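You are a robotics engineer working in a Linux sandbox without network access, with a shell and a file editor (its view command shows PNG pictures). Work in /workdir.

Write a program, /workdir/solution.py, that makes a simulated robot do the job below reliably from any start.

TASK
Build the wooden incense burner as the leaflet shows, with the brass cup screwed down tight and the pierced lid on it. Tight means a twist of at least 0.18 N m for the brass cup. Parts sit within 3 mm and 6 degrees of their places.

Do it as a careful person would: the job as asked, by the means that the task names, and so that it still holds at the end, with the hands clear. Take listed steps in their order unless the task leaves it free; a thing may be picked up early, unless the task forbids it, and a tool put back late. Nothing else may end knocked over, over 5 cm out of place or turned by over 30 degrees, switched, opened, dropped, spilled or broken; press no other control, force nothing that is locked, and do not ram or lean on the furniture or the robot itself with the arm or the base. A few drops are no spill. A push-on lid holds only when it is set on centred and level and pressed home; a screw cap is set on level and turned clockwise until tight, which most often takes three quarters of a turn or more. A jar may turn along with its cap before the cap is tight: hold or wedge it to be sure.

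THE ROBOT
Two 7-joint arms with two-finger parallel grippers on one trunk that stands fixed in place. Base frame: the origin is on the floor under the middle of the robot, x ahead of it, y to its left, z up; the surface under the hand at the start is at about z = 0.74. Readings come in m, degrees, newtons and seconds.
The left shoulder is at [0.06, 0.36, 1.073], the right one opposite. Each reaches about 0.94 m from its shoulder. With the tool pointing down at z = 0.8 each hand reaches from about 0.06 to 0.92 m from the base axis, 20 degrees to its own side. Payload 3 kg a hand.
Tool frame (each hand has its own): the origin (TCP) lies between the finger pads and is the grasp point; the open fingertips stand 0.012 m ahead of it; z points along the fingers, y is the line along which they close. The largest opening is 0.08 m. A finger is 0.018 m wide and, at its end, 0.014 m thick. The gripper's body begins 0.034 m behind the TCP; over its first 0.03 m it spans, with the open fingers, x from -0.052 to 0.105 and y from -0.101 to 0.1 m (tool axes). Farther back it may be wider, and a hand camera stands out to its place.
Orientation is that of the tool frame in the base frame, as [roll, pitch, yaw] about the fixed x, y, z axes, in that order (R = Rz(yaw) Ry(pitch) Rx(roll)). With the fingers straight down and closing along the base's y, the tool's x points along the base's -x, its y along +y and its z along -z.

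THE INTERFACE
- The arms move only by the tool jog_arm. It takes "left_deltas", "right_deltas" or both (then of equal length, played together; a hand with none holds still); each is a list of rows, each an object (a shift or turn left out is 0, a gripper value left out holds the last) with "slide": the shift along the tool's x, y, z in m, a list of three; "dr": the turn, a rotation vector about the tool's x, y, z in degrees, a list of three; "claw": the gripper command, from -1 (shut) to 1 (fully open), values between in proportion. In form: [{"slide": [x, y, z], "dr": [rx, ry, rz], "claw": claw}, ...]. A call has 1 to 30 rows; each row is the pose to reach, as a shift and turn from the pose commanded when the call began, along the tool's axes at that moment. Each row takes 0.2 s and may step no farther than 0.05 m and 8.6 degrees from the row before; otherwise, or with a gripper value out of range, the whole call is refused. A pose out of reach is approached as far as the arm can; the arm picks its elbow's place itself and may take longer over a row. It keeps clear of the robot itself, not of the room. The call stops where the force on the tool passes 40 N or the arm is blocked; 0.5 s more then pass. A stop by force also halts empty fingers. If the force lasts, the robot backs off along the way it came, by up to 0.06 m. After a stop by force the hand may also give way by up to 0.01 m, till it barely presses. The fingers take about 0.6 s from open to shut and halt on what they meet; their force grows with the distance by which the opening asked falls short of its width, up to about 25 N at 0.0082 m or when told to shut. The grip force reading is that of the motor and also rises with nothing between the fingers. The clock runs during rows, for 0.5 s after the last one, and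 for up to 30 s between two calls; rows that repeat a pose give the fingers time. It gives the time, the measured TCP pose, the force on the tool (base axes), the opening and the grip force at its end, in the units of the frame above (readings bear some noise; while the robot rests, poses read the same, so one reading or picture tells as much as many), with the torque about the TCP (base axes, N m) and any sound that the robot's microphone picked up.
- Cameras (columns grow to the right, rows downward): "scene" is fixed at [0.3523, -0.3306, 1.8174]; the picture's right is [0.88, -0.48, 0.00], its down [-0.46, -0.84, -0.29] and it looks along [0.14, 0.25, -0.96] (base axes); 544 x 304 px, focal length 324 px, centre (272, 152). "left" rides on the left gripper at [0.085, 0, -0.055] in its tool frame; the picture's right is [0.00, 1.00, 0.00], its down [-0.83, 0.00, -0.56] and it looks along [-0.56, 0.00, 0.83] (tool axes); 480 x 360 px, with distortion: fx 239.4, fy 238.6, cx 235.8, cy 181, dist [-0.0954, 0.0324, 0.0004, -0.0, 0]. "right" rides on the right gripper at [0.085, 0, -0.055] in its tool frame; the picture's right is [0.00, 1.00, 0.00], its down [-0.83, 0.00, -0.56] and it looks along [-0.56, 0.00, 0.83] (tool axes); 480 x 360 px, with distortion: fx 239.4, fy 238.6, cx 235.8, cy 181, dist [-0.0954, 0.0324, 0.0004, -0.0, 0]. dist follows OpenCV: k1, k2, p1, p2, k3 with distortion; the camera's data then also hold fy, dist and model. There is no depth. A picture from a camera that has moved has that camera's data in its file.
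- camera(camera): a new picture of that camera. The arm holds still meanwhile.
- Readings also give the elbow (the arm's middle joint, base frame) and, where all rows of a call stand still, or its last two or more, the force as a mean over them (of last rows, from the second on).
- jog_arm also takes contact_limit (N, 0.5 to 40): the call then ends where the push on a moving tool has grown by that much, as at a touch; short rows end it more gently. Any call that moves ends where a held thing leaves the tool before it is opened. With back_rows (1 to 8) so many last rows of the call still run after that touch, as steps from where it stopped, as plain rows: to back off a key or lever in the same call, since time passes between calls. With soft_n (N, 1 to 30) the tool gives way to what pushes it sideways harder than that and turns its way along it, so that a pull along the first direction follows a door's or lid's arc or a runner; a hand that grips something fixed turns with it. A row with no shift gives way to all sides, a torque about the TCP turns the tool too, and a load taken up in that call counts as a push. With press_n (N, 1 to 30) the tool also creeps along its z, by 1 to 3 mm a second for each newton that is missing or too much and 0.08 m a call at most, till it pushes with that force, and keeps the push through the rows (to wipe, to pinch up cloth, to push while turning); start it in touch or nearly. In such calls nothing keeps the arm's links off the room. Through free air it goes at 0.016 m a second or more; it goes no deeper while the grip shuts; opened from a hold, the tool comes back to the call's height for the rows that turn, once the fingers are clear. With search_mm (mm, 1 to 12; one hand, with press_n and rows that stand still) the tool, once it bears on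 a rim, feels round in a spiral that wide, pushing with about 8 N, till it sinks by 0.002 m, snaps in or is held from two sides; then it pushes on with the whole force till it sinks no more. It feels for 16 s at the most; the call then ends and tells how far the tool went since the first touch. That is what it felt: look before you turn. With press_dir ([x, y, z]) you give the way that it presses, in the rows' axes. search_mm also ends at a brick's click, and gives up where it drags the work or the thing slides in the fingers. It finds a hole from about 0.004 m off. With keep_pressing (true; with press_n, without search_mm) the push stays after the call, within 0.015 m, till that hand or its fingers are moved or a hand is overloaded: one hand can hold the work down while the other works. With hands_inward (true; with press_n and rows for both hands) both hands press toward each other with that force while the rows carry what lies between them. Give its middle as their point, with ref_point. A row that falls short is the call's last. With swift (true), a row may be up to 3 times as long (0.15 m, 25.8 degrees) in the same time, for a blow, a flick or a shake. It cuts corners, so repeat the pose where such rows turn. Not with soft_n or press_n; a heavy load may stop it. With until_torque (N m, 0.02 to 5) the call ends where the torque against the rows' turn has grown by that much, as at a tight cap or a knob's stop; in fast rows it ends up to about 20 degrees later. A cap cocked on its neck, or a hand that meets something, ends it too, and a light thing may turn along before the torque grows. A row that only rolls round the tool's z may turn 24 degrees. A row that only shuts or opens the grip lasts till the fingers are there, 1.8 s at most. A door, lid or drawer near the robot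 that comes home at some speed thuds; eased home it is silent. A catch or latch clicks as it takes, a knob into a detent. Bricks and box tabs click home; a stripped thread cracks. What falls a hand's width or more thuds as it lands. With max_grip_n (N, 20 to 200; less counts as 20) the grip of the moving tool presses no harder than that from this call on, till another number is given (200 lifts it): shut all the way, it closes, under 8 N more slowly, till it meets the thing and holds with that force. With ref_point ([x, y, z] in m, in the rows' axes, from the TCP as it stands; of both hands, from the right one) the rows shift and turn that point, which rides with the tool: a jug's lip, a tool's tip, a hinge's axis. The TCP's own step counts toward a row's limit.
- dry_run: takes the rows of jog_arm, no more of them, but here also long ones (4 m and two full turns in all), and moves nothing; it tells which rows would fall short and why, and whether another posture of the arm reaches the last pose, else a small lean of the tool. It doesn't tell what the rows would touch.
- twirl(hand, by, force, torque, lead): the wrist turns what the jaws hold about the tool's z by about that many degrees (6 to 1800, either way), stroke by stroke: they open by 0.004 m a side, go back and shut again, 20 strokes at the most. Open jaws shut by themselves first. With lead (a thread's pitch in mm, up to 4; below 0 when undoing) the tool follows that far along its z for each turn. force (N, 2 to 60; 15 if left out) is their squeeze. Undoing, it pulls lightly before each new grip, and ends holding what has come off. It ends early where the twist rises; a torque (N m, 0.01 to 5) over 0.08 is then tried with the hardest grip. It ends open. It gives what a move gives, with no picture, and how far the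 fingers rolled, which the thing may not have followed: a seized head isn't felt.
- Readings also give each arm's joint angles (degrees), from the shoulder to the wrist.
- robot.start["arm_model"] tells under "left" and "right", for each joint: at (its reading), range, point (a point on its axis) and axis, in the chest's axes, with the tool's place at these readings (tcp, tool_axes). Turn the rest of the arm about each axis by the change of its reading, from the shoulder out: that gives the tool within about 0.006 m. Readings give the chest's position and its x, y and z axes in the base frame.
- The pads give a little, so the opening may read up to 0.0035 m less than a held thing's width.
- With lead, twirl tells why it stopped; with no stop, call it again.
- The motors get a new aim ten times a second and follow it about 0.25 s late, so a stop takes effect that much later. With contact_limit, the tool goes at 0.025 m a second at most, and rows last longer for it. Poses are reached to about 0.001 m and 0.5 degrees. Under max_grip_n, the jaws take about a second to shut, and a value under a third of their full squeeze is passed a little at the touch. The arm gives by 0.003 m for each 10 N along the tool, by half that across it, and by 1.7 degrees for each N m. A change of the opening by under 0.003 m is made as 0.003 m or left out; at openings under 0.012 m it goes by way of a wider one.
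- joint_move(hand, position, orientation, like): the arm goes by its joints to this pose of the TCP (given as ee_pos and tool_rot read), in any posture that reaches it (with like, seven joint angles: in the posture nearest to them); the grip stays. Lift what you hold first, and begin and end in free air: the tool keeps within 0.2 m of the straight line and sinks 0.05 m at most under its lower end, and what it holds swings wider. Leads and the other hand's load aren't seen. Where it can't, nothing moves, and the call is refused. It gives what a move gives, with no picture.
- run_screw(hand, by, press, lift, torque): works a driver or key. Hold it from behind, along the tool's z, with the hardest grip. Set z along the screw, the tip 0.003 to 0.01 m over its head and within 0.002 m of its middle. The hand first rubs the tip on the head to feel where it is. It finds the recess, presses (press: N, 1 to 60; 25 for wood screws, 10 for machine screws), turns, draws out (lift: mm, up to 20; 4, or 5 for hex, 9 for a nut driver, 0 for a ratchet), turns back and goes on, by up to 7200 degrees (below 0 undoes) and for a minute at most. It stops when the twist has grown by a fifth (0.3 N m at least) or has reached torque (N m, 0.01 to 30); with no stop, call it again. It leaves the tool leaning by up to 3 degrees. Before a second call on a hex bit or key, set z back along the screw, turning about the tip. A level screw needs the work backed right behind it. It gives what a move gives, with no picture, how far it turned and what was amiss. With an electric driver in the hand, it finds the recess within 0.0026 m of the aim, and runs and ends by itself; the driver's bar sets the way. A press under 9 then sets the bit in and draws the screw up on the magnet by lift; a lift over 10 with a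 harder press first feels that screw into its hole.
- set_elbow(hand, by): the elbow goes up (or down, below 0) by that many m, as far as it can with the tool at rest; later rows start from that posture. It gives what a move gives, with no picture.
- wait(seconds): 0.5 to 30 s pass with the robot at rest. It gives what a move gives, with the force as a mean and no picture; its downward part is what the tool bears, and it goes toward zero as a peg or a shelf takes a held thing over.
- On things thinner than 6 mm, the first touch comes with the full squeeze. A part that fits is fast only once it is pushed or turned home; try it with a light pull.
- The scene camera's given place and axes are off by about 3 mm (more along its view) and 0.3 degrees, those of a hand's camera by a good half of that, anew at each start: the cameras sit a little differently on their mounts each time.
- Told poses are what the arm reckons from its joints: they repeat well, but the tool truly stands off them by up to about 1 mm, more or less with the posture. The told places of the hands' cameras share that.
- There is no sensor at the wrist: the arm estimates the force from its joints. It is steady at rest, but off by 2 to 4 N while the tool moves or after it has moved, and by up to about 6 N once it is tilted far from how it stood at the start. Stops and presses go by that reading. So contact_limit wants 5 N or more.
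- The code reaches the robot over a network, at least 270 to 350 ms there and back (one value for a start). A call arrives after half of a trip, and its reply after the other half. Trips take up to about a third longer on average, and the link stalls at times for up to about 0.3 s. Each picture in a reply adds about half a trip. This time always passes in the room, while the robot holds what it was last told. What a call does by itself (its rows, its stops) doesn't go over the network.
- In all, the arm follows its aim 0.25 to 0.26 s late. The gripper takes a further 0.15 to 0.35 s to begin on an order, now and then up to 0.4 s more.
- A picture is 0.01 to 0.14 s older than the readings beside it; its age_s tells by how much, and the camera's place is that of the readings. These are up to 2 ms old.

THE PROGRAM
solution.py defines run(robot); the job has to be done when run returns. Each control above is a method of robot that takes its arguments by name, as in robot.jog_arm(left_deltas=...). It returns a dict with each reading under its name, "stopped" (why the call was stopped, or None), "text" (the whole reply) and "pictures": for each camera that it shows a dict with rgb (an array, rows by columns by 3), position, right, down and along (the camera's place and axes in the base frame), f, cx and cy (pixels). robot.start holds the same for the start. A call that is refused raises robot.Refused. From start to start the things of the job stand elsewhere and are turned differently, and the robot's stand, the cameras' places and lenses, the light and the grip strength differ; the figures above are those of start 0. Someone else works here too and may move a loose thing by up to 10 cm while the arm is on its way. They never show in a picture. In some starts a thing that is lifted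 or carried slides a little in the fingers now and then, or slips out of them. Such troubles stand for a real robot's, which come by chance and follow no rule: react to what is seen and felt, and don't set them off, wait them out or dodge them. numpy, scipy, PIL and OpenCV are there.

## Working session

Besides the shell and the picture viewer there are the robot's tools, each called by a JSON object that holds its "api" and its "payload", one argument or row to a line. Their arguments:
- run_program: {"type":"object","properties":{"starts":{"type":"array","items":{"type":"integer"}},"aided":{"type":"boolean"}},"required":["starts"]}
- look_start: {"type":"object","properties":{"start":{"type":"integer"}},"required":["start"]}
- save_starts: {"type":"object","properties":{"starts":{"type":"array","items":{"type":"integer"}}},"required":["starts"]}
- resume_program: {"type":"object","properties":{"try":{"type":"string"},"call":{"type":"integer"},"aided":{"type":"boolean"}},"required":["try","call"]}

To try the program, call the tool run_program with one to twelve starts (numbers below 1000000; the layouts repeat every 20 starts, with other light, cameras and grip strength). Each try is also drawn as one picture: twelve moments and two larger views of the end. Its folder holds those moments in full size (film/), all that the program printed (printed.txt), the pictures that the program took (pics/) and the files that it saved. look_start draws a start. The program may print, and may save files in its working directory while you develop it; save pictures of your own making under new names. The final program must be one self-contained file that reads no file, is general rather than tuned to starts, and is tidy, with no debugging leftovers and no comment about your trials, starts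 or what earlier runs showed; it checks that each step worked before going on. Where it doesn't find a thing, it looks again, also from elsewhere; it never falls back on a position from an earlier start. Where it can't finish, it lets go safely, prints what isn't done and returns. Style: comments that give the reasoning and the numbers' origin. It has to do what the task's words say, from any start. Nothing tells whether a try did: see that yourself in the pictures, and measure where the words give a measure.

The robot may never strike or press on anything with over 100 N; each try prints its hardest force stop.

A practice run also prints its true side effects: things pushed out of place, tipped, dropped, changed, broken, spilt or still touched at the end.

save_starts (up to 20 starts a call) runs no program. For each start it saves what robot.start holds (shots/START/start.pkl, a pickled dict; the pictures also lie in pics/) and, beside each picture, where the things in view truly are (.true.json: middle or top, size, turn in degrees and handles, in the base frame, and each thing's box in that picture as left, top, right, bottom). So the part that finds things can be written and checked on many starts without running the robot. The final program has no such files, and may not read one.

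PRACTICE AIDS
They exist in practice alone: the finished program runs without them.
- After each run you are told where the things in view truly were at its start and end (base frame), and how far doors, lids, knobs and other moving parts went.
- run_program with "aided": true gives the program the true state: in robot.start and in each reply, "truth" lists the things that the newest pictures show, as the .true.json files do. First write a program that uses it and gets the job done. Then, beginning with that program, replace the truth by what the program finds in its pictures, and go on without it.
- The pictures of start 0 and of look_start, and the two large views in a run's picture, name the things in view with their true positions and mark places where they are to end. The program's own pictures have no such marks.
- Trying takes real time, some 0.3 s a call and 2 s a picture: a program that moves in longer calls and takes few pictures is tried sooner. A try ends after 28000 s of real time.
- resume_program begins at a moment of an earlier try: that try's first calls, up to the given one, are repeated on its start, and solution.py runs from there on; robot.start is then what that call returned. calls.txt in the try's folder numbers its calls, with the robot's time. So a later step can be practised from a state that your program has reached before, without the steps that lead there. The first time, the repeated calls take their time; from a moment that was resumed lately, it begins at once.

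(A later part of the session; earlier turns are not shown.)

{"api": "run_program", "payload": {
  "starts": [615,710,711,712,713,714,715,716,717,718,719]
}}

```text
start 615: the program ran to its end; ended at 561 s after 368 calls; force stops 0; side effects: none; picture: runs/096_start615/film.png
truly, at the start (base frame, m): burner foot middle [0.662, -0.049, 0.806], turned 155.0 degrees; brass pillar middle [0.439, 0.163, 0.791], turned -65.0 degrees; brass pillar middle [0.458, 0.121, 0.791], turned -65.0 degrees; brass pillar middle [0.477, 0.08, 0.791], turned -65.0 degrees; brass pillar middle [0.496, 0.038, 0.791], turned -65.0 degrees; burner crown middle [0.649, -0.247, 0.77], turned -103.0 degrees; pierced lid middle [0.522, -0.407, 0.766], turned -146.0 degrees; brass cup middle [0.672, -0.413, 0.766], turned -67.0 degrees; pillar rack middle [0.467, 0.101, 0.753], turned -65.0 degrees
truly, at the end (base frame, m): burner foot middle [0.668, -0.044, 0.806], turned 151.0 degrees; brass pillar middle [0.63, -0.055, 0.821], turned -87.0 degrees; brass pillar middle [0.68, -0.082, 0.821], turned -43.0 degrees; brass pillar middle [0.658, -0.007, 0.821], turned -42.0 degrees; brass pillar middle [0.706, -0.034, 0.821], turned -87.0 degrees; burner crown middle [0.669, -0.044, 0.876], turned -119.0 degrees; pierced lid middle [0.669, -0.044, 0.932], turned -174.0 degrees; brass cup middle [0.668, -0.044, 0.887], turned -74.0 degrees
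Setback: the crown isn't where it was.
The incense burner is built.

start 710: the program ran to its end; ended at 570 s after 352 calls; force stops 0; side effects: none; picture: runs/096_start710/film.png
truly, at the start (base frame, m): burner foot middle [0.519, -0.16, 0.806], turned -48.0 degrees; brass pillar middle [0.594, 0.19, 0.791], turned -82.0 degrees; brass pillar middle [0.6, 0.144, 0.791], turned -82.0 degrees; brass pillar middle [0.606, 0.099, 0.791], turned -82.0 degrees; brass pillar middle [0.613, 0.053, 0.791], turned -82.0 degrees; burner crown middle [0.452, 0.139, 0.77], turned 57.0 degrees; pierced lid middle [0.778, -0.317, 0.766], turned 156.0 degrees; brass cup middle [0.4, -0.318, 0.766], turned -20.0 degrees; pillar rack middle [0.603, 0.121, 0.753], turned -82.0 degrees; leaflet middle [0.836, -0.022, 0.873], turned -84.0 degrees
truly, at the end (base frame, m): burner foot middle [0.529, -0.148, 0.806], turned -60.0 degrees; brass pillar middle [0.539, -0.111, 0.821], turned -136.0 degrees; brass pillar middle [0.491, -0.138, 0.821], turned 132.0 degrees; brass pillar middle [0.518, -0.187, 0.821], turned -141.0 degrees; brass pillar middle [0.567, -0.159, 0.821], turned -108.0 degrees; burner crown middle [0.528, -0.148, 0.876], turned 30.0 degrees; pierced lid middle [0.529, -0.148, 0.932], turned 141.0 degrees; brass cup middle [0.529, -0.148, 0.887], turned -19.0 degrees
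The incense burner is built.

start 711: the program ran to its end; ended at 563 s after 362 calls; force stops 0; side effects: none; picture: runs/096_start711/film.png
truly, at the start (base frame, m): burner foot middle [0.64, 0.052, 0.806], turned -43.0 degrees; brass pillar middle [0.714, 0.331, 0.791], turned -86.0 degrees; brass pillar middle [0.718, 0.285, 0.791], turned -86.0 degrees; brass pillar middle [0.722, 0.239, 0.791], turned -86.0 degrees; brass pillar middle [0.725, 0.193, 0.791], turned -86.0 degrees; burner crown middle [0.574, -0.131, 0.77], turned -102.0 degrees; pierced lid middle [0.799, -0.399, 0.766], turned -174.0 degrees; brass cup middle [0.648, -0.272, 0.766], turned -17.0 degrees; pillar rack middle [0.72, 0.262, 0.753], turned -86.0 degrees
truly, at the end (base frame, m): burner foot middle [0.65, 0.058, 0.806], turned -62.0 degrees; brass pillar middle [0.613, 0.07, 0.821], turned -94.0 degrees; brass pillar middle [0.638, 0.021, 0.821], turned -139.0 degrees; burner crown middle [0.651, 0.058, 0.876], turned -62.0 degrees; pierced lid middle [0.651, 0.059, 0.932], turned -176.0 degrees; brass cup middle [0.65, 0.058, 0.887], turned -18.0 degrees
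The incense burner is built.

start 712: the program ran to its end; ended at 1814 s after 930 calls; force stops 0; side effects: burner pillar on the floor; picture: runs/096_start712/film.png
truly, at the start (base frame, m): burner foot middle [0.531, 0.079, 0.806], turned 76.0 degrees; brass pillar middle [0.629, 0.347, 0.791], turned -64.0 degrees; brass pillar middle [0.649, 0.306, 0.791], turned -64.0 degrees; brass pillar middle [0.669, 0.264, 0.791], turned -64.0 degrees; brass pillar middle [0.69, 0.223, 0.791], turned -64.0 degrees; burner crown middle [0.53, -0.191, 0.77], turned 127.0 degrees; pierced lid middle [0.659, -0.163, 0.766], turned 169.0 degrees; brass cup middle [0.565, -0.042, 0.766], turned -89.0 degrees; pillar rack middle [0.659, 0.285, 0.753], turned -64.0 degrees
truly, at the end (base frame, m): burner foot middle [0.531, 0.078, 0.806], turned 77.0 degrees; brass pillar middle [0.552, 0.044, 0.821], turned -135.0 degrees; brass pillar middle [0.497, 0.058, 0.821], turned -46.0 degrees; brass pillar middle [0.564, 0.099, 0.821], turned 61.0 degrees; burner crown middle [0.53, -0.191, 0.77], turned 127.0 degrees; pierced lid middle [0.659, -0.163, 0.766], turned 169.0 degrees; brass cup middle [0.565, -0.042, 0.766], turned -89.0 degrees; pillar rack middle [0.659, 0.285, 0.753], turned -64.0 degrees
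Setback: the part slipped out of the fingers.
Setback: the part slipped out of the fingers.
Setback: the pillar isn't where it seemed to be.
Setback: the pillar is nowhere to be seen.
Setback: the pillar is nowhere to be seen.
Setback: the pillar is nowhere to be seen.
Setback: the pillar is nowhere to be seen.
Setback: the pillar is nowhere to be seen.
Setback: the pillar is nowhere to be seen.
Setback: the pillar is nowhere to be seen.
Setback: the pillar is nowhere to be seen.
Setback: the pillar is nowhere to be seen.
Setback: the pillar is nowhere to be seen.
Setback: the pillar is nowhere to be seen.
Setback: the pillar is nowhere to be seen.
Setback: the pillar is nowhere to be seen.
Setback: the pillar is nowhere to be seen.
Setback: the pillar is nowhere to be seen.
Not done: pillar, crown, cup, screwing, lid.

start 713: the program ran to its end; ended at 592 s after 389 calls; force stops 0; side effects: none; picture: runs/096_start713/film.png
truly, at the start (base frame, m): burner foot middle [0.626, -0.01, 0.806], turned 71.0 degrees; brass pillar middle [0.431, 0.301, 0.791], turned -93.0 degrees; brass pillar middle [0.429, 0.255, 0.791], turned -93.0 degrees; brass pillar middle [0.427, 0.209, 0.791], turned -93.0 degrees; brass pillar middle [0.424, 0.163, 0.791], turned -93.0 degrees; burner crown middle [0.352, -0.086, 0.77], turned 108.0 degrees; pierced lid middle [0.504, -0.255, 0.766], turned -55.0 degrees; brass cup middle [0.285, -0.298, 0.766], turned -46.0 degrees; leaflet middle [0.824, -0.039, 0.873], turned -91.0 degrees; pillar rack middle [0.428, 0.232, 0.753], turned -93.0 degrees
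truly, at the end (base frame, m): burner foot middle [0.632, -0.01, 0.806], turned 68.0 degrees; brass pillar middle [0.617, 0.027, 0.821], turned -99.0 degrees; brass pillar middle [0.596, -0.025, 0.821], turned 169.0 degrees; brass pillar middle [0.648, -0.046, 0.821], turned -153.0 degrees; brass pillar middle [0.669, 0.005, 0.821], turned -79.0 degrees; burner crown middle [0.633, -0.01, 0.876], turned 157.0 degrees; pierced lid middle [0.633, -0.01, 0.932], turned -90.0 degrees; pillar rack middle [0.428, 0.232, 0.753], turned -93.0 degrees
Setback: the crown isn't where it was.
The incense burner is built.

start 714: the program ran to its end; ended at 544 s after 338 calls; force stops 0; side effects: none; picture: runs/096_start714/film.png
truly, at the start (base frame, m): burner foot middle [0.618, 0.014, 0.806], turned -13.0 degrees; brass pillar middle [0.633, 0.323, 0.791], turned -103.0 degrees; brass pillar middle [0.622, 0.279, 0.791], turned -103.0 degrees; brass pillar middle [0.611, 0.234, 0.791], turned -103.0 degrees; brass pillar middle [0.601, 0.189, 0.791], turned -103.0 degrees; burner crown middle [0.63, -0.197, 0.77], turned -117.0 degrees; pierced lid middle [0.622, -0.329, 0.766], turned 6.0 degrees; brass cup middle [0.611, -0.415, 0.766], turned 11.0 degrees; pillar rack middle [0.617, 0.256, 0.753], turned -103.0 degrees; leaflet middle [0.902, -0.094, 0.873], turned -96.0 degrees
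truly, at the end (base frame, m): burner foot middle [0.625, 0.009, 0.806], turned -19.0 degrees; brass pillar middle [0.608, 0.045, 0.821], turned -104.0 degrees; brass pillar middle [0.59, -0.009, 0.821], turned -51.0 degrees; brass pillar middle [0.661, 0.026, 0.821], turned -141.0 degrees; brass pillar middle [0.643, -0.026, 0.821], turned -141.0 degrees; burner crown middle [0.625, 0.009, 0.876], turned -109.0 degrees; pierced lid middle [0.625, 0.008, 0.932], turned -12.0 degrees; brass cup middle [0.625, 0.009, 0.887], turned 6.0 degrees; pillar rack middle [0.617, 0.256, 0.753], turned -103.0 degrees
The incense burner is built.

start 715: the program ran to its end; ended at 736 s after 440 calls; force stops 0; side effects: none; picture: runs/096_start715/film.png
truly, at the start (base frame, m): burner foot middle [0.662, -0.049, 0.806], turned 155.0 degrees; brass pillar middle [0.439, 0.163, 0.791], turned -65.0 degrees; brass pillar middle [0.458, 0.121, 0.791], turned -65.0 degrees; brass pillar middle [0.477, 0.08, 0.791], turned -65.0 degrees; brass pillar middle [0.496, 0.038, 0.791], turned -65.0 degrees; burner crown middle [0.649, -0.247, 0.77], turned -103.0 degrees; pierced lid middle [0.522, -0.407, 0.766], turned -146.0 degrees; brass cup middle [0.672, -0.413, 0.766], turned -67.0 degrees; pillar rack middle [0.467, 0.101, 0.753], turned -65.0 degrees; leaflet middle [0.877, -0.139, 0.873], turned -92.0 degrees
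truly, at the end (base frame, m): burner foot middle [0.664, -0.04, 0.806], turned 150.0 degrees; brass pillar middle [0.626, -0.049, 0.821], turned -98.0 degrees; brass pillar middle [0.674, -0.077, 0.821], turned -43.0 degrees; brass pillar middle [0.653, -0.002, 0.821], turned 0.0 degrees; brass pillar middle [0.702, -0.029, 0.821], turned -88.0 degrees; burner crown middle [0.664, -0.039, 0.876], turned -120.0 degrees; pierced lid middle [0.664, -0.039, 0.932], turned -151.0 degrees; brass cup middle [0.664, -0.04, 0.887], turned -66.0 degrees
Setback: the pillar has slid in the fingers.
Setback: the part slipped out of the fingers.
Setback: the part slipped out of the fingers.
Setback: the part slipped out of the fingers.
The incense burner is built.

start 716: the program ran to its end; ended at 577 s after 346 calls; force stops 0; side effects: none; picture: runs/096_start716/film.png
truly, at the start (base frame, m): burner foot middle [0.505, 0.09, 0.806], turned -174.0 degrees; brass pillar middle [0.576, 0.355, 0.791], turned -72.0 degrees; brass pillar middle [0.59, 0.311, 0.791], turned -72.0 degrees; brass pillar middle [0.604, 0.267, 0.791], turned -72.0 degrees; brass pillar middle [0.619, 0.223, 0.791], turned -72.0 degrees; burner crown middle [0.39, -0.187, 0.77], turned 70.0 degrees; pierced lid middle [0.543, -0.246, 0.766], turned -97.0 degrees; brass cup middle [0.675, -0.244, 0.766], turned -13.0 degrees; pillar rack middle [0.597, 0.289, 0.753], turned -72.0 degrees; leaflet middle [0.84, 0.084, 0.873], turned -88.0 degrees
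truly, at the end (base frame, m): burner foot middle [0.509, 0.096, 0.806], turned -178.0 degrees; brass pillar middle [0.481, 0.123, 0.821], turned -76.0 degrees; brass pillar middle [0.482, 0.068, 0.821], turned -166.0 degrees; brass pillar middle [0.537, 0.125, 0.821], turned -120.0 degrees; burner crown middle [0.51, 0.097, 0.876], turned 91.0 degrees; pierced lid middle [0.51, 0.097, 0.932], turned -109.0 degrees; brass cup middle [0.509, 0.096, 0.887], turned 0.0 degrees; pillar rack middle [0.597, 0.289, 0.753], turned -72.0 degrees
Setback: the crown isn't where it was.
The incense burner is built.

start 717: the program ran to its end; ended at 522 s after 345 calls; force stops 0; side effects: none; picture: runs/096_start717/film.png
truly, at the start (base frame, m): burner foot middle [0.461, 0.072, 0.806], turned 98.0 degrees; brass pillar middle [0.477, 0.343, 0.791], turned -113.0 degrees; brass pillar middle [0.459, 0.301, 0.791], turned -113.0 degrees; brass pillar middle [0.441, 0.258, 0.791], turned -113.0 degrees; brass pillar middle [0.424, 0.216, 0.791], turned -113.0 degrees; burner crown middle [0.379, -0.212, 0.77], turned 172.0 degrees; pierced lid middle [0.516, -0.378, 0.766], turned 14.0 degrees; brass cup middle [0.532, -0.173, 0.766], turned -162.0 degrees; pillar rack middle [0.45, 0.28, 0.753], turned -113.0 degrees; leaflet middle [0.708, 0.073, 0.873], turned -94.0 degrees
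truly, at the end (base frame, m): burner foot middle [0.462, 0.076, 0.806], turned 94.0 degrees; brass pillar middle [0.432, 0.101, 0.821], turned 171.0 degrees; brass pillar middle [0.435, 0.046, 0.821], turned 127.0 degrees; brass pillar middle [0.488, 0.105, 0.821], turned -118.0 degrees; brass pillar middle [0.492, 0.05, 0.821], turned -116.0 degrees; burner crown middle [0.462, 0.076, 0.876], turned -86.0 degrees; pierced lid middle [0.462, 0.076, 0.932], turned 2.0 degrees; brass cup middle [0.462, 0.076, 0.887], turned -164.0 degrees; pillar rack middle [0.45, 0.28, 0.753], turned -113.0 degrees
The incense burner is built.

start 718: the program ran to its end; ended at 680 s after 426 calls; force stops 0; side effects: none; picture: runs/096_start718/film.png
truly, at the start (base frame, m): burner foot middle [0.406, 0.093, 0.806], turned -2.0 degrees; brass pillar middle [0.436, 0.354, 0.791], turned -78.0 degrees; brass pillar middle [0.446, 0.309, 0.791], turned -78.0 degrees; brass pillar middle [0.455, 0.264, 0.791], turned -78.0 degrees; brass pillar middle [0.465, 0.219, 0.791], turned -78.0 degrees; burner crown middle [0.341, -0.087, 0.77], turned -161.0 degrees; pierced lid middle [0.545, -0.252, 0.766], turned -105.0 degrees; brass cup middle [0.595, -0.003, 0.766], turned 48.0 degrees; pillar rack middle [0.451, 0.287, 0.753], turned -78.0 degrees; leaflet middle [0.81, 0.075, 0.873], turned -91.0 degrees
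truly, at the end (base frame, m): burner foot middle [0.409, 0.102, 0.806], turned -20.0 degrees; brass pillar middle [0.393, 0.137, 0.821], turned -143.0 degrees; brass pillar middle [0.373, 0.085, 0.821], turned -49.0 degrees; brass pillar middle [0.426, 0.066, 0.821], turned -143.0 degrees; burner crown middle [0.41, 0.102, 0.876], turned -111.0 degrees; brass cup middle [0.409, 0.102, 0.887], turned 15.0 degrees; pillar rack middle [0.451, 0.287, 0.753], turned -78.0 degrees
Setback: the part slipped out of the fingers.
The incense burner is built.

start 719: the program ran to its end; ended at 2156 s after 1088 calls; force stops 0; side effects: burner pillar on the floor; picture: runs/096_start719/film.png
truly, at the start (base frame, m): burner foot middle [0.616, -0.179, 0.806], turned -78.0 degrees; brass pillar middle [0.54, 0.184, 0.791], turned -68.0 degrees; brass pillar middle [0.558, 0.142, 0.791], turned -68.0 degrees; brass pillar middle [0.575, 0.099, 0.791], turned -68.0 degrees; brass pillar middle [0.592, 0.057, 0.791], turned -68.0 degrees; burner crown middle [0.434, -0.223, 0.77], turned 46.0 degrees; pierced lid middle [0.728, -0.38, 0.766], turned 21.0 degrees; brass cup middle [0.605, -0.299, 0.766], turned 120.0 degrees; pillar rack middle [0.566, 0.121, 0.753], turned -68.0 degrees; leaflet middle [0.858, -0.105, 0.873], turned -86.0 degrees
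truly, at the end (base frame, m): burner foot middle [0.617, -0.179, 0.806], turned -78.0 degrees; brass pillar middle [0.594, -0.212, 0.821], turned 66.0 degrees; brass pillar middle [0.65, -0.2, 0.821], turned -137.0 degrees; brass pillar middle [0.639, -0.146, 0.821], turned -91.0 degrees; burner crown middle [0.434, -0.223, 0.77], turned 46.0 degrees; pierced lid middle [0.728, -0.38, 0.766], turned 21.0 degrees; brass cup middle [0.605, -0.299, 0.766], turned 120.0 degrees
Setback: the part slipped out of the fingers.
Setback: the pillar isn't where it seemed to be.
Setback: the pillar didn't go home.
Setback: the pillar is nowhere to be seen.
Setback: the pillar isn't where it seemed to be.
Setback: the pillar is nowhere to be seen.
Setback: the pillar is nowhere to be seen.
Setback: the pillar is nowhere to be seen.
Setback: the pillar is nowhere to be seen.
Setback: the pillar is nowhere to be seen.
Setback: the pillar isn't where it seemed to be.
Setback: the pillar isn't where it seemed to be.
Setback: the pillar is nowhere to be seen.
Setback: the pillar isn't where it seemed to be.
Setback: the pillar isn't where it seemed to be.
Setback: the pillar is nowhere to be seen.
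Setback: the pillar is nowhere to be seen.
Setback: the pillar is nowhere to be seen.
Setback: the pillar isn't where it seemed to be.
Setback: the pillar is nowhere to be seen.
Setback: the pillar is nowhere to be seen.
Setback: the pillar isn't where it seemed to be.
Setback: the pillar isn't where it seemed to be.
Setback: the pillar is nowhere to be seen.
Setback: the pillar is nowhere to be seen.
Setback: the pillar isn't where it seemed to be.
Setback: the pillar is nowhere to be seen.
Setback: the pillar is nowhere to be seen.
Not done: pillar, crown, cup, screwing, lid.
```

View /workdir/runs/096_start712/film.png

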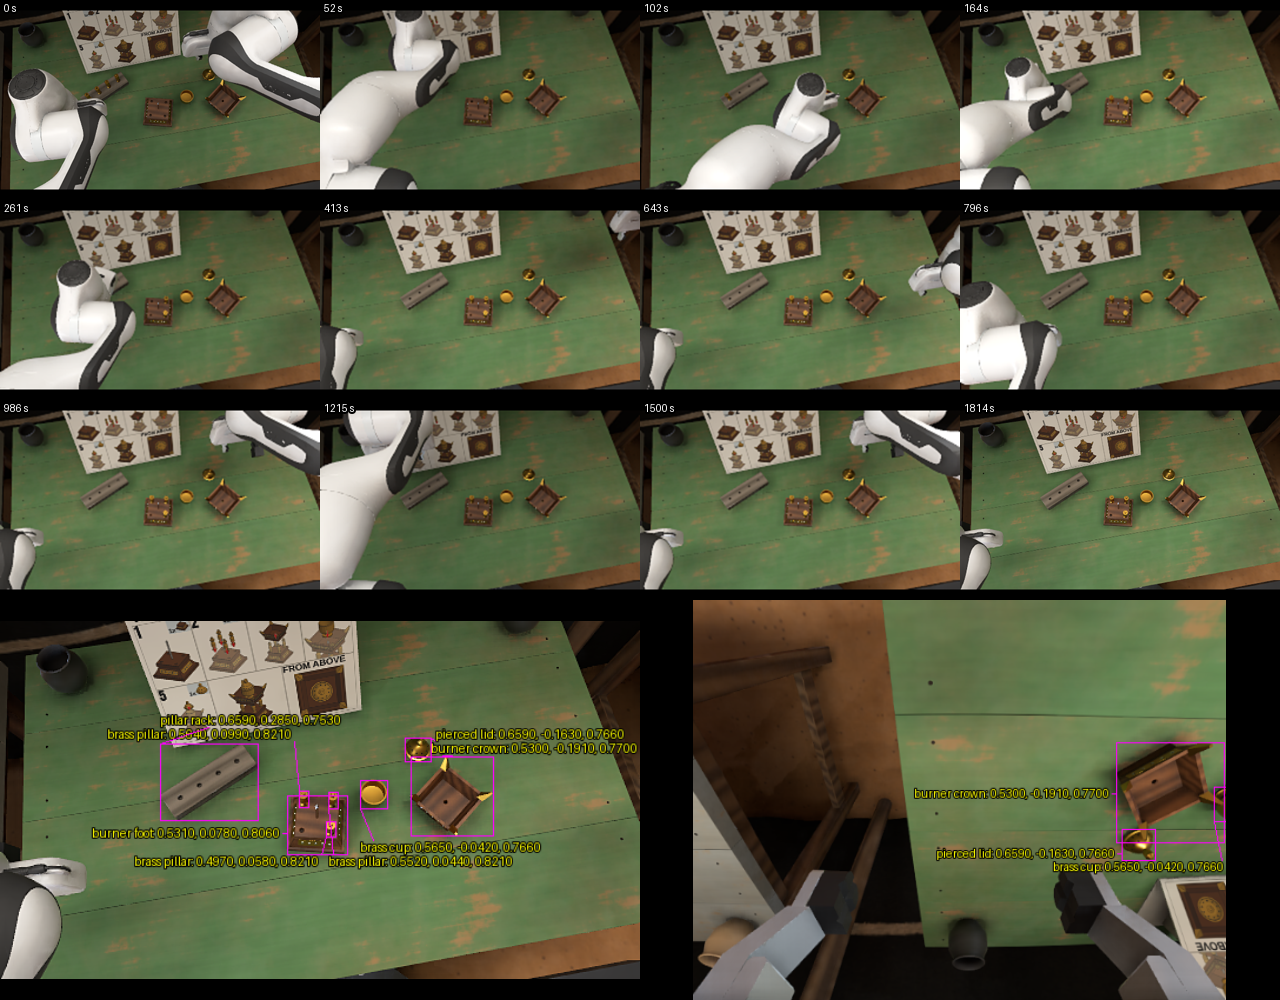

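View /workdir/runs/096_start719/film.png

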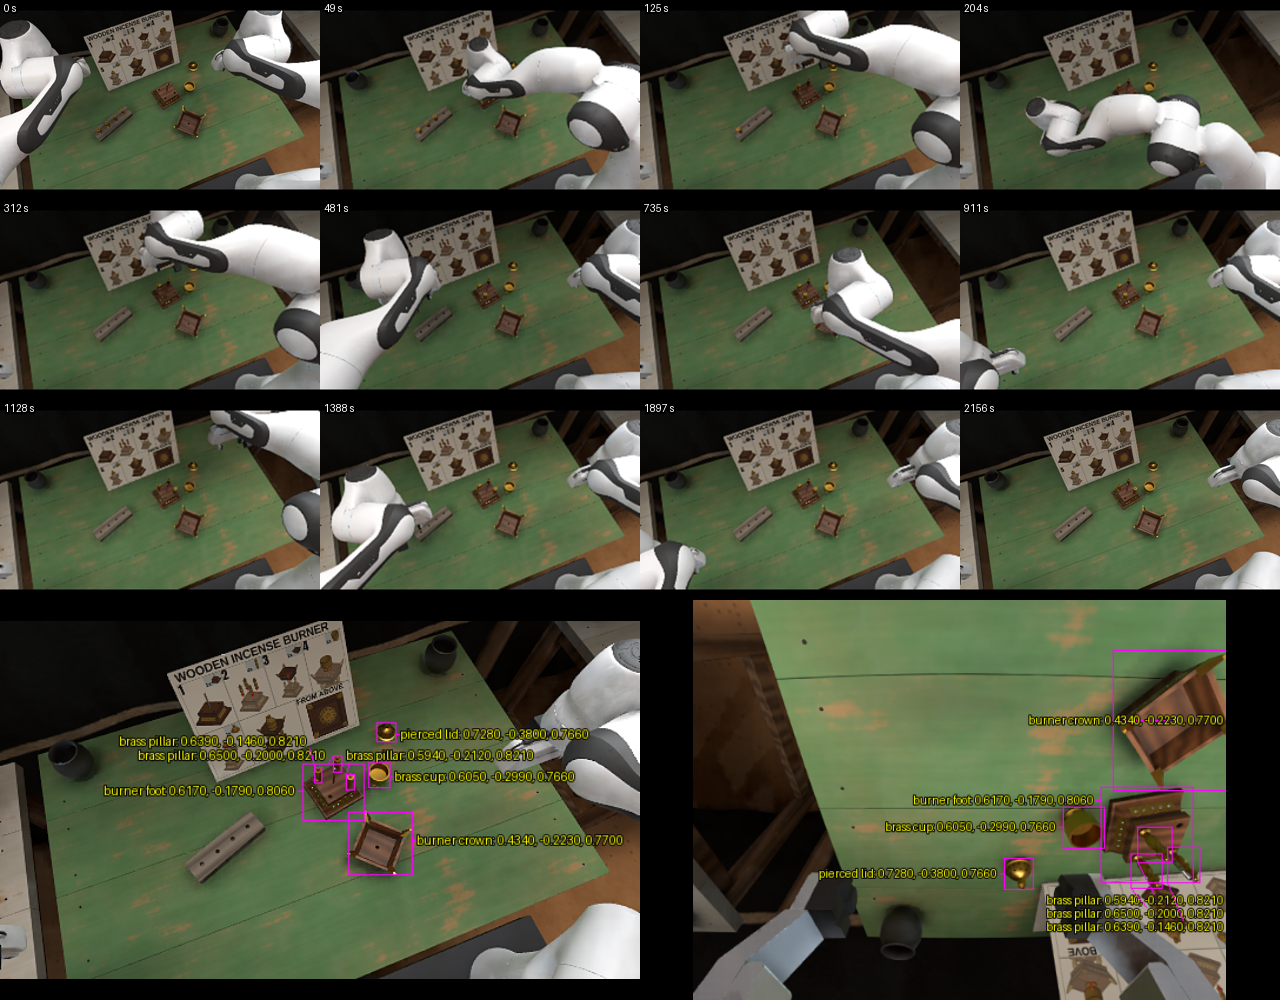

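View /workdir/runs/096_start718/film.png

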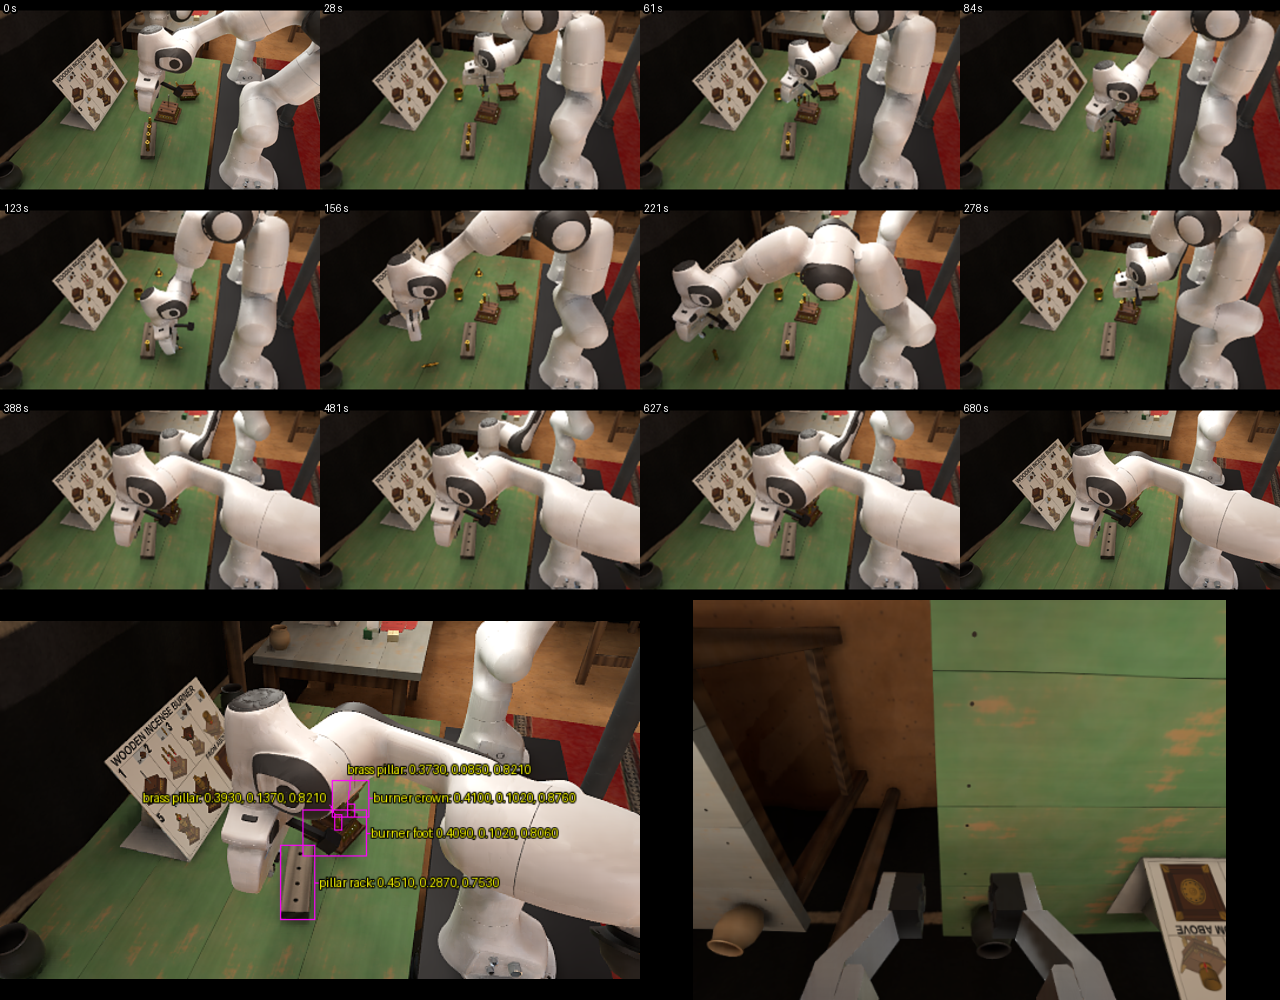

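```bash
cd /workdir && cat t30.py; for s in 712 719; do echo == $s; ls runs/096_start$s/pics | grep png | head -90 | tr '\n' ' '; echo; head -230 runs/096_start$s/calls.txt | awk '{printf "%s:%s:%s ", $1,$2,substr($4,1,3)}'; echo; done
```

```text
import sys,glob,cv2,numpy as np
d=sys.argv[1]; cols=int(sys.argv[2]); sc=float(sys.argv[3]); ims=[]
for n in sys.argv[4:]:
    f=glob.glob(f'runs/{d}/pics/{int(n):03d}_*.png')[0]; im=cv2.resize(cv2.imread(f),None,fx=sc,fy=sc,interpolation=cv2.INTER_AREA)
    cv2.putText(im,n,(3,14),0,.5,(0,255,255),1); ims.append(im)
while len(ims)%cols: ims.append(ims[0]*0)
cv2.imwrite('v/a.png',np.vstack([np.hstack(ims[i:i+cols]) for i in range(0,len(ims),cols)]))
== 712
000_left.png 000_right.png 000_scene.png 003_right.png 006_right.png 011_left.png 015_left.png 023_left.png 027_left.png 030_left.png 032_left.png 036_left.png 041_left.png 044_left.png 053_left.png 056_left.png 058_left.png 062_left.png 067_left.png 070_left.png 079_left.png 083_left.png 085_left.png 088_left.png 091_left.png 096_left.png 100_left.png 109_left.png 113_left.png 115_left.png 118_left.png 120_left.png 126_left.png 134_left.png 141_left.png 145_left.png 147_left.png 149_left.png 152_left.png 154_left.png 156_left.png 159_left.png 161_left.png 163_left.png 166_left.png 171_left.png 186_left.png 190_left.png 192_left.png 194_left.png 200_left.png 208_left.png 211_left.png 213_left.png 215_left.png 218_left.png 222_left.png 224_left.png 226_left.png 228_left.png 231_left.png 233_left.png 236_right.png 238_right.png 241_right.png 243_right.png 245_right.png 247_right.png 249_right.png 254_left.png 256_left.png 258_left.png 260_left.png 263_left.png 265_left.png 268_right.png 270_right.png 272_right.png 275_right.png 277_right.png 279_right.png 281_right.png 283_right.png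 285_right.png 288_right.png 291_left.png 293_left.png 295_left.png 297_left.png 300_left.png 
1:2.7:jog 2:4.3:jog 3:4.6:cam 4:7.6:jog 5:7.9:cam 6:12.2:jog 7:12.5:dry 8:15.9:jog 9:16.2:cam 10:18.8:jog 11:21.2:jog 12:21.5:cam 13:22.7:jog 14:24.9:jog 15:26.3:jog 16:28.7:jog 17:29.1:dry 18:31.1:jog 19:31.4:cam 20:33.2:dry 21:35.8:jog 22:36.1:cam 23:38.8:jog 24:39.1:cam 25:42.2:jog 26:42.5:cam 27:44.4:jog 28:46.2:jog 29:46.5:cam 30:47.2:dry 31:49.4:jog 32:52.2:jog 33:52.5:cam 34:54.3:jog 35:56.5:jog 36:56.9:cam 37:58.0:jog 38:60.0:jog 39:61.4:jog 40:63.8:jog 41:64.2:dry 42:67.4:jog 43:67.7:cam 44:70.5:jog 45:70.8:cam 46:73.8:jog 47:74.1:cam 48:76.2:jog 49:78.0:jog 50:78.3:cam 51:78.9:dry 52:81.2:jog 53:84.0:jog 54:84.3:cam 55:86.1:jog 56:88.3:jog 57:88.5:cam 58:89.7:jog 59:91.7:jog 60:93.3:jog 61:95.9:jog 62:96.2:dry 63:98.0:jog 64:98.3:cam 65:99.4:dry 66:102.1:jog 67:102.4:cam 68:105.2:jog 69:105.5:cam 70:108.4:jog 71:108.7:cam 72:110.8:jog 73:112.4:jog 74:112.7:cam 75:113.3:dry 76:115.5:jog 77:117.9:jog 78:118.2:cam 79:119.8:jog 80:122.0:jog 81:122.3:cam 82:123.5:jog 83:125.6:jog 84:127.0:jog 85:129.4:jog 86:130.4:jog 87:131.8:jog 88:134.2:jog 89:134.5:cam 90:136.9:jog 91:139.1:jog 92:139.4:cam 93:142.0:jog 94:142.3:cam 95:146.2:jog 96:146.4:cam 97:149.8:jog 98:150.1:cam 99:151.7:dry 100:155.3:jog 101:156.3:jog 102:158.8:jog 103:159.0:cam 104:160.2:jog 105:162.4:jog 106:164.0:jog 107:166.4:jog 108:166.8:dry 109:169.1:jog 110:169.3:cam 111:170.7:dry 112:172.2:jog 113:173.2:jog 114:174.7:jog 115:177.2:jog 116:177.5:cam 117:180.7:jog 118:182.6:jog 119:182.9:cam 120:185.1:jog 121:185.5:cam 122:188.7:jog 123:188.9:cam 124:192.6:jog 125:192.9:cam 126:197.5:jog 127:197.8:cam 128:202.3:jog 129:202.6:cam 130:205.2:jog 131:205.4:cam 132:210.8:jog 133:211.1:cam 134:215.2:jog 135:215.5:cam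 136:219.8:jog 137:220.1:cam 138:223.7:dry 139:225.6:jog 140:226.6:jog 141:229.1:jog 142:229.4:cam 143:230.6:jog 144:232.6:jog 145:234.0:jog 146:236.2:jog 147:238.1:dry 148:243.1:jog 149:246.1:jog 150:250.2:jog 151:251.4:jog 152:253.2:jog 153:256.0:jog 154:258.0:jog 155:258.3:cam 156:261.2:jog 157:263.1:jog 158:263.4:cam 159:267.5:jog 160:267.8:cam 161:271.9:jog 162:272.2:cam 163:275.2:dry 164:277.4:jog 165:278.6:jog 166:280.8:jog 167:281.1:cam 168:282.4:jog 169:284.6:jog 170:286.2:jog 171:288.7:jog 172:289.1:dry 173:290.5:jog 174:290.8:cam 175:292.3:dry 176:294.5:jog 177:294.8:cam 178:297.6:jog 179:297.9:cam 180:301.0:jog 181:301.3:cam 182:303.2:jog 183:305.0:jog 184:305.4:cam 185:308.1:jog 186:311.3:jog 187:311.6:cam 188:314.2:jog 189:314.5:cam 190:318.5:jog 191:318.8:cam 192:321.8:jog 193:322.1:cam 194:326.9:jog 195:327.2:cam 196:330.4:jog 197:330.7:cam 198:335.2:jog 199:339.0:jog 200:339.3:cam 201:343.2:jog 202:343.5:cam 203:348.1:jog 204:348.4:cam 205:351.5:jog 206:351.8:cam 207:356.1:jog 208:356.4:cam 209:359.9:jog 210:360.2:cam 211:365.0:jog 212:365.3:cam 213:367.1:jog 214:370.7:jog 215:374.5:jog 216:374.8:cam 217:377.3:jog 218:377.6:cam 219:380.8:jog 220:381.1:cam 221:384.8:jog 222:385.1:cam 223:390.0:jog 224:390.3:cam 225:393.7:jog 226:394.0:cam 227:398.7:jog 228:401.7:jog 229:402.0:cam 230:405.2:jog 
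== 719
000_left.png 000_right.png 000_scene.png 003_right.png 006_right.png 010_right.png 014_right.png 023_right.png 026_right.png 029_right.png 031_right.png 034_right.png 039_right.png 043_right.png 046_right.png 050_right.png 059_right.png 063_right.png 065_right.png 068_right.png 071_right.png 077_right.png 080_right.png 090_right.png 094_right.png 098_right.png 1001_right.png 1003_right.png 1005_right.png 1007_right.png 1009_right.png 100_right.png 1012_left.png 1014_left.png 1016_left.png 1018_left.png 1020_left.png 1022_left.png 1025_left.png 1027_left.png 1029_left.png 1031_left.png 1034_right.png 1036_right.png 1038_right.png 103_right.png 1040_right.png 1042_right.png 1044_right.png 1046_right.png 1048_right.png 1051_right.png 1053_right.png 1055_right.png 1057_right.png 1059_right.png 105_right.png 1061_right.png 1064_left.png 1066_left.png 1068_left.png 1070_left.png 1072_left.png 1075_left.png 1077_left.png 1079_left.png 1081_left.png 1084_left.png 1086_left.png 1088_left.png 108_right.png 1090_left.png 1092_left.png 1095_right.png 1097_right.png 1099_right.png 1101_right.png 1103_right.png 1105_right.png 1107_right.png 1109_right.png 110_right.png 1112_right.png 1114_right.png 1116_right.png 1118_right.png 1120_right.png 1122_right.png 1125_left.png 1127_left.png 
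1:2.9:jog 2:4.5:jog 3:4.9:cam 4:8.9:jog 5:9.3:cam 6:11.0:dry 7:14.9:jog 8:15.3:cam 9:17.9:jog 10:20.2:jog 11:20.6:cam 12:21.8:jog 13:23.9:jog 14:25.4:jog 15:28.1:jog 16:28.6:dry 17:30.9:jog 18:31.2:cam 19:32.8:dry 20:34.9:jog 21:35.4:cam 22:38.2:jog 23:38.6:cam 24:40.1:jog 25:40.5:cam 26:43.7:jog 27:44.2:cam 28:45.7:jog 29:47.6:jog 30:49.3:jog 31:49.7:cam 32:52.6:jog 33:54.9:jog 34:55.3:cam 35:57.1:dry 36:59.8:jog 37:60.2:cam 38:62.1:jog 39:64.4:jog 40:64.9:cam 41:66.1:jog 42:68.2:jog 43:69.9:jog 44:72.4:jog 45:72.9:dry 46:75.7:jog 47:76.1:cam 48:77.2:dry 49:80.4:jog 50:80.9:cam 51:83.7:jog 52:84.1:cam 53:87.1:jog 54:87.5:cam 55:89.5:jog 56:91.5:jog 57:91.9:cam 58:92.6:dry 59:95.0:jog 60:97.8:jog 61:98.2:cam 62:100.0:jog 63:102.3:jog 64:102.7:cam 65:104.1:jog 66:106.2:jog 67:107.6:jog 68:110.1:jog 69:111.2:jog 70:112.7:jog 71:115.2:jog 72:115.6:cam 73:117.9:jog 74:120.6:jog 75:121.0:cam 76:123.0:jog 77:125.4:jog 78:125.8:cam 79:128.3:jog 80:128.7:cam 81:132.1:jog 82:132.4:cam 83:135.5:jog 84:136.0:cam 85:140.2:jog 86:140.6:cam 87:143.9:jog 88:144.4:cam 89:148.4:jog 90:151.8:jog 91:152.2:cam 92:154.9:jog 93:155.3:cam 94:158.6:jog 95:158.9:cam 96:162.1:jog 97:162.5:cam 98:166.1:jog 99:166.4:cam 100:171.0:jog 101:171.3:cam 102:174.9:jog 103:175.3:cam 104:179.3:jog 105:179.7:cam 106:181.8:jog 107:182.3:cam 108:184.9:jog 109:188.1:jog 110:188.5:dry 111:193.0:jog 112:193.4:cam 113:195.3:jog 114:197.9:jog 115:198.3:cam 116:199.6:jog 117:201.8:jog 118:203.5:jog 119:206.8:jog 120:207.2:dry 121:211.3:jog 122:211.7:cam 123:213.4:dry 124:215.4:jog 125:215.7:cam 126:218.9:jog 127:219.4:cam 128:222.7:jog 129:223.0:cam 130:225.0:jog 131:225.4:cam 132:226.8:jog 133:229.7:jog 134:231.7:dry 135:235.3:jog 136:239.8:jog 137:241.0:jog 138:242.8:jog 139:245.4:jog 140:246.5:jog 141:246.9:cam 142:249.7:jog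 143:252.6:jog 144:253.0:cam 145:256.3:jog 146:256.8:cam 147:260.5:jog 148:261.1:cam 149:265.6:jog 150:266.1:cam 151:269.3:dry 152:271.6:jog 153:272.9:jog 154:275.1:jog 155:275.7:cam 156:277.0:jog 157:279.2:jog 158:280.6:jog 159:283.1:jog 160:283.6:dry 161:285.5:jog 162:285.9:cam 163:287.4:dry 164:291.0:jog 165:291.4:cam 166:294.2:jog 167:294.6:cam 168:296.0:jog 169:296.3:cam 170:299.5:jog 171:299.9:cam 172:302.2:jog 173:303.9:jog 174:304.3:cam 175:307.2:jog 176:311.8:jog 177:312.2:cam 178:314.9:jog 179:315.3:cam 180:318.9:jog 181:319.2:cam 182:322.4:jog 183:322.8:cam 184:326.5:jog 185:326.9:cam 186:330.2:jog 187:330.6:cam 188:335.0:jog 189:339.3:jog 190:339.7:cam 191:342.6:jog 192:343.0:cam 193:345.9:jog 194:346.3:cam 195:349.3:jog 196:349.7:cam 197:354.0:jog 198:354.4:cam 199:357.6:jog 200:357.9:cam 201:361.4:jog 202:364.8:jog 203:365.2:cam 204:367.9:jog 205:370.7:jog 206:373.4:jog 207:373.8:cam 208:377.6:jog 209:378.2:cam 210:381.5:jog 211:381.9:cam 212:384.1:jog 213:384.6:cam 214:387.3:jog 215:390.0:jog 216:390.3:cam 217:394.1:jog 218:394.5:cam 219:398.6:jog 220:399.0:cam 221:401.7:jog 222:402.1:cam 223:404.6:jog 224:405.0:cam 225:410.8:jog 226:414.6:jog 227:415.0:cam 228:419.0:jog 229:419.3:cam 230:423.8:jog 
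```

```bash
cd /workdir && last=$(ls runs/096_start718/pics | grep png | sort -n | tail -4 | cut -d_ -f1 | tr '\n' ' '); python t30.py 096_start718 4 0.7 $last; cp v/a.png v/a718.png; python t30.py 096_start712 4 0.7 15 23 27 30 32 36 41 44 53 56 58 62 109 113 115 118; cp v/a.png v/a712.png; python t30.py 096_start719 4 0.7 14 23 26 29 31 34 39 43 46 50 59 63 ; cp v/a.png v/a719.png; sed -n 238,460p src/e_build.py
```

```text
                        for stray in strays for part in racked)
        return racked + strays if hemmed_in else strays + racked

    # ------------------------------------------------------------ choosing the hand's pose

    def carry_height(self):
        """The height at which a held part's underside clears the burner, with room to slide."""
        return self.table.shapes["burner"].corners[:, 2].max() + 25 * MM

    def cost(self, option, points):
        """How unwelcome an option is, counted like millimetres of missing room."""
        hand, tool = self.hand, option.tool
        wrist = hand.wrist_turn(tool)
        possible = abs(wrist) < 135 and table_gap(tool, option.opening) > 0
        gap = room(option, points) if possible else 0
        if gap <= 0:
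            return np.inf
        # The elbow nears its stops unless the wrist is 0.4 to 0.72 m from the shoulder.
        strain = abs(length(backed(tool, WRIST_BACK).p - hand.shoulder) - 0.56) - 0.16
        failures = sum(difference(tool, failed) < 20 for failed in self.failed)
        # A far turn of the wrist takes the whole arm round with it, the more the hand leans.
        wound = abs(wrist - 25 * hand.side) / 25 * max(1, angle_between(tool.axis, -UP) / 8 - 2)
        cramped = 60 * ramp(hand.wrist_gap(tool, points), 0.03, 0) + 40 * ramp(gap, 3 * MM, 0)
        # A knock against the foot can jolt the pillars out of it.
        knocks = len(option.sweep) and KDTree(points).query(option.sweep)[0].min() < 4 * MM
        return (option.penalty - min(gap / MM, 20) + wound + cramped + 200 * max(strain, 0)
                + 30 * failures + 100 * knocks)

    def choose(self, options, height, without=None):
        """The best option that the hand can get to, down from that height; or None."""
        points = self.table.obstacles(without)
        ranked = sorted(((self.cost(option, points), option) for option in options),
                        key=lambda entry: entry[0])
        for cost, option in ranked[:40]:
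            tool = option.tool
            if cost < np.inf and self.hand.reaches(above(option, height), backed(tool, 0.07), tool):
                log('choose', self.hand.name, round(cost, 1), round(self.hand.wrist_turn(option.tool)), option.tool, sum(c < np.inf for c, _ in ranked))  #DEV
                self.chosen = [tool]
                return option
        log('no choice', self.hand.name, sum(c < np.inf for c, _ in ranked))  #DEV
        return None

    # ------------------------------------------------------------ carrying

    def least_heights(self, poses, floor):
        """How low the hand can pass each pose, with itself and its part above the floor."""
        hand, part = self.hand, self.grip(SHAPES[self.part].dots)
        points = self.table.tall_obstacles()
        tree, heights = KDTree(points), []
        for tool in poses:
            lowest = min(table_gap(tool, hand.width), tool(part)[:, 2].min() - TABLE_Z)
            tool = tool.raised(floor - lowest)
            # Over its hole, a pillar is 28 mm from the rod and a finger 13 mm.
            while tool.height < HIGH and (tree.query(tool(part))[0].min() < 22 * MM
                                          or clearance(tool, hand.width, points) < 10 * MM
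                                          or hand.wrist_gap(tool, points) < 30 * MM):
                tool = tool.raised(10 * MM)
            heights.append(tool.height)
        return np.array(heights)

    def sidestep(self, tool):
        """A pillar waits beside its hole: one that falls right into it can wedge and spring out."""
        outward = unit((tool.p - self.table.last_seen["burner"].pose.p) * [1, 1, 0])
        return outward * (15 * MM if self.part == "pillar" else 0)

    def lift(self, aside):
        self.hand.rise(self.least_heights([self.hand.aim.shifted(aside)], LOW)[0], aside)

    def way_to(self, goal, floor):
        """Poses that take the held part to above the goal, as low as what is in the way allows."""
        def way_through(points):
            stations = [Pose(point, goal.R).at_height(hand.aim.height) for point in points]
            poses = [hand.aim, *hand.route(stations, 0.025)]
            least = self.least_heights(poses, floor)
            least[0] = max(least[0], hand.aim.height)
            # Up a step early and down a step late, by 20 mm a step.
            steps = abs(np.subtract.outer(*[np.arange(len(poses))] * 2))
            heights = (least - 20 * MM * np.maximum(steps - 1, 0)).max(1)
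            return [*map(Pose.at_height, poses, heights), goal.at_height(least[-1])]

        hand, centre = self.hand, self.table.last_seen["burner"].pose.p
        rounds = [points for points in detours(hand.aim.p, goal.p, centre, 0.09)
                  if points and all(map(hand.at_ease, points))]
        # Rather round the burner than over it: from twice the height, a pillar that slips does
        # several times the harm, and may bounce off the table.
        return min((way_through([*points, goal.p]) for points in [[], *rounds]),
                   key=lambda way: sum(pose.height ** 4 for pose in way))

    # ------------------------------------------------------------ picking up, setting down

    def fetch(self, name):
        """Takes a part; one that doesn't stand upright is first stood on the table."""
        for _ in range(4):
            if self.pick(name).pose.tilt < 2:
                return
            self.set_down()
        raise Setback(f"the {name} won't stand")

    def pick(self, name):
        """Grips a part and lifts it; gives the part as it stood."""
        known, option = self.hover_over(name)
        thing, option = self.close_in(name, known, option)
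        hand = self.hand
        lying = thing.pose.tilt > LYING and name != "crown"
        hand.creep(option.tool, 4 * MM if lying else 0)              # a fingertip meets the table
        hand.grip(0)
        log('grip', name, hand.width, hand.pose.inverse() @ thing.pose)  #DEV
        least = 4 * MM if lying else option.width - 6 * MM           # the pads give
        if not least < hand.width < option.width + 2 * MM:
            self.let_go(option.opening)
            self.table.tumbled.add(name)
            raise Setback(f"the fingers didn't close on the {name}")
        grip = hand.pose.inverse() @ thing.pose
        if lying and hand.width < 20 * MM:                           # it now lies along the pads
            grip = Pose(R=swing(grip.axis, grip.axis * [1, 0, 1])) @ grip
        if name == "pillar" and grip.inverse().p[2] < 35 * MM:
            grip = grip @ END_OVER_END
        self.part, self.grip, self.taken = name, grip, hand.pose
        # Soon away from over the rack, where a falling pillar would knock the others about.
        aside = (-0.06, 0, 0) if known in self.table.racked else option.aside
        self.table.remove(name, known)
        self.lift(aside)
        return thing

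    def hover_over(self, name):
        """Goes above a part and looks; follows it if someone has moved it meanwhile."""
        perched = self.look_on_burner(name)
        self.find("burner")
        self.search(name, lambda: self.loose(name))
        height = self.carry_height() + (70 if perched else 30) * MM
        for _ in range(4):
            known = self.table.things.get(name)
            fallen = known and name != "crown" and (name == "pillar" or known.pose.tilt > LYING)
            if fallen and not perched:
                self.pin_down(name)
            thing, option = self.choose_grasp(name, height)
            self.hand.travel(above(option, height), option.opening)
            if (fallen or perched) and thing not in self.table.racked:
                return thing, option
            self.look("rack" if thing in self.table.racked else name)
            expected = thing.middle
            thing = min(self.loose(name), key=lambda p: length(p.middle - expected), default=None)
            if thing is None:
                break
            shift = (thing.middle - expected) * [1, 1, 0]
            option = option._replace(tool=option.tool.shifted(shift))
            if length(shift) < 8 * MM and room(option, self.table.obstacles(thing)) > 0:
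                return thing, option
        raise Moved(f"the {name} isn't where it was")

    def choose_grasp(self, name, height):
        """Best with the hand that reaches both the part and the burner with ease."""
        for thing in self.loose(name):
            ends = thing.pose, self.table.last_seen["burner"].pose
            for hand in sorted(self.hands, key=lambda hand: max(map(hand.stretch, ends))):
                self.use(hand)
                option = self.choose(grasps(name, thing.pose), height, thing)
                if option:
                    return thing, option
        if name == "pillar" and name in self.table.things:
            self.make_room(self.table.things[name])
        else:
            self.table.pass_over(name)
        raise Setback(f"neither hand had a free way to the {name}")

    def make_room(self, pillar):
        """Moves the loose part or the foot that hems a fallen pillar in, if there is one."""
        gaps = {name: length(thing.middle - pillar.middle)
                for name, thing in self.table.things.items() if name in SEATS}
        # Beside the foot means not on it, and no farther off than half the palm and half the foot.
        beside = 0.05 < length((self.table.last_seen["burner"].middle - pillar.middle)[:2]) < 0.17
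        if min(gaps.values(), default=1) < 0.11:
            self.pick(min(gaps, key=gaps.get))
            self.set_down()
        elif not (beside and self.slide_foot(pillar)):
            self.table.pass_over("pillar")

    def ways_to_slide(self, foot, pillar):
        """Poses with the open jaws round the foot's rod, and free ways for a pad to push it."""
        points, apart = self.table.obstacles(foot), (foot.middle - pillar.middle) * [1, 1, 0]
        for yaw, sense in product(range(0, 360, 90), (-1, 1)):
            # Between the pillars and as low as the palm allows, so that the foot doesn't rock.
            tool = hand_pose(foot.pose.at_height(101 * MM).p, foot.pose.yaw + yaw)
            x, y, _ = sense * tool.inverse()(points).T
            # The foot's sides are 58 mm from the rod; it may veer by 15 mm and stops 42 mm short.
            span = y[(y > 58 * MM) & (abs(x) < 73 * MM)].min(initial=0.22) - 0.1
            way = sense * max(span, 0) * tool.R[:, 1]
            gain = length(apart + way) - length(apart)
            if gain > 20 * MM and self.hand.at_ease(tool.p + way):
                yield Option(tool, 14 * MM, -gain / MM, aside=way)

    def slide_foot(self, pillar):
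        """Slides the foot away from a pillar; tells whether there was a way to."""
        self.count_pillars()                         # which measures the foot from close by
        foot, hand, height = self.find("burner"), self.hand, self.carry_height()
        option = self.choose(self.ways_to_slide(foot, pillar), height, foot)
        if not option:
            return False
        self.counted = False                         # the recount also sees where the foot ends up
        hand.travel(option.tool.at_height(height), option.opening)
        hand.creep(option.tool)
        # Slowly and without gripping, as a jolt would throw the seated pillars out.
        hand.feel(option.tool.shifted(option.aside))
        foot.pose = foot.pose.shifted(hand.pose.p - option.tool.p)
        self.let_go(self.release_opening())
        return True

    def close_in(self, name, thing, option):
        """A last look from 35 mm before the grip; gives the part and the grip as seen there."""
        self.hand.go(backed(option.tool, 70 * MM))
        self.hand.creep(backed(option.tool, 35 * MM))
        seen = self.table.close_up(self.hand.look(), name, thing)
        log('close', name, seen)  #DEV
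        if seen.score < FOUND or length(seen.middle - thing.middle) > 8 * MM:
            raise Moved(f"the {name} isn't where it was")
        nearest = min(grasps(name, seen.pose), key=lambda new: difference(new.tool, option.tool))
        if difference(nearest.tool, option.tool) > 25:
            raise Moved(f"the {name} has turned")
        self.hand.go(backed(nearest.tool, 30 * MM))
        return seen, nearest

    def release_opening(self):
        return min(self.hand.width + 11 * MM, 0.08)
```

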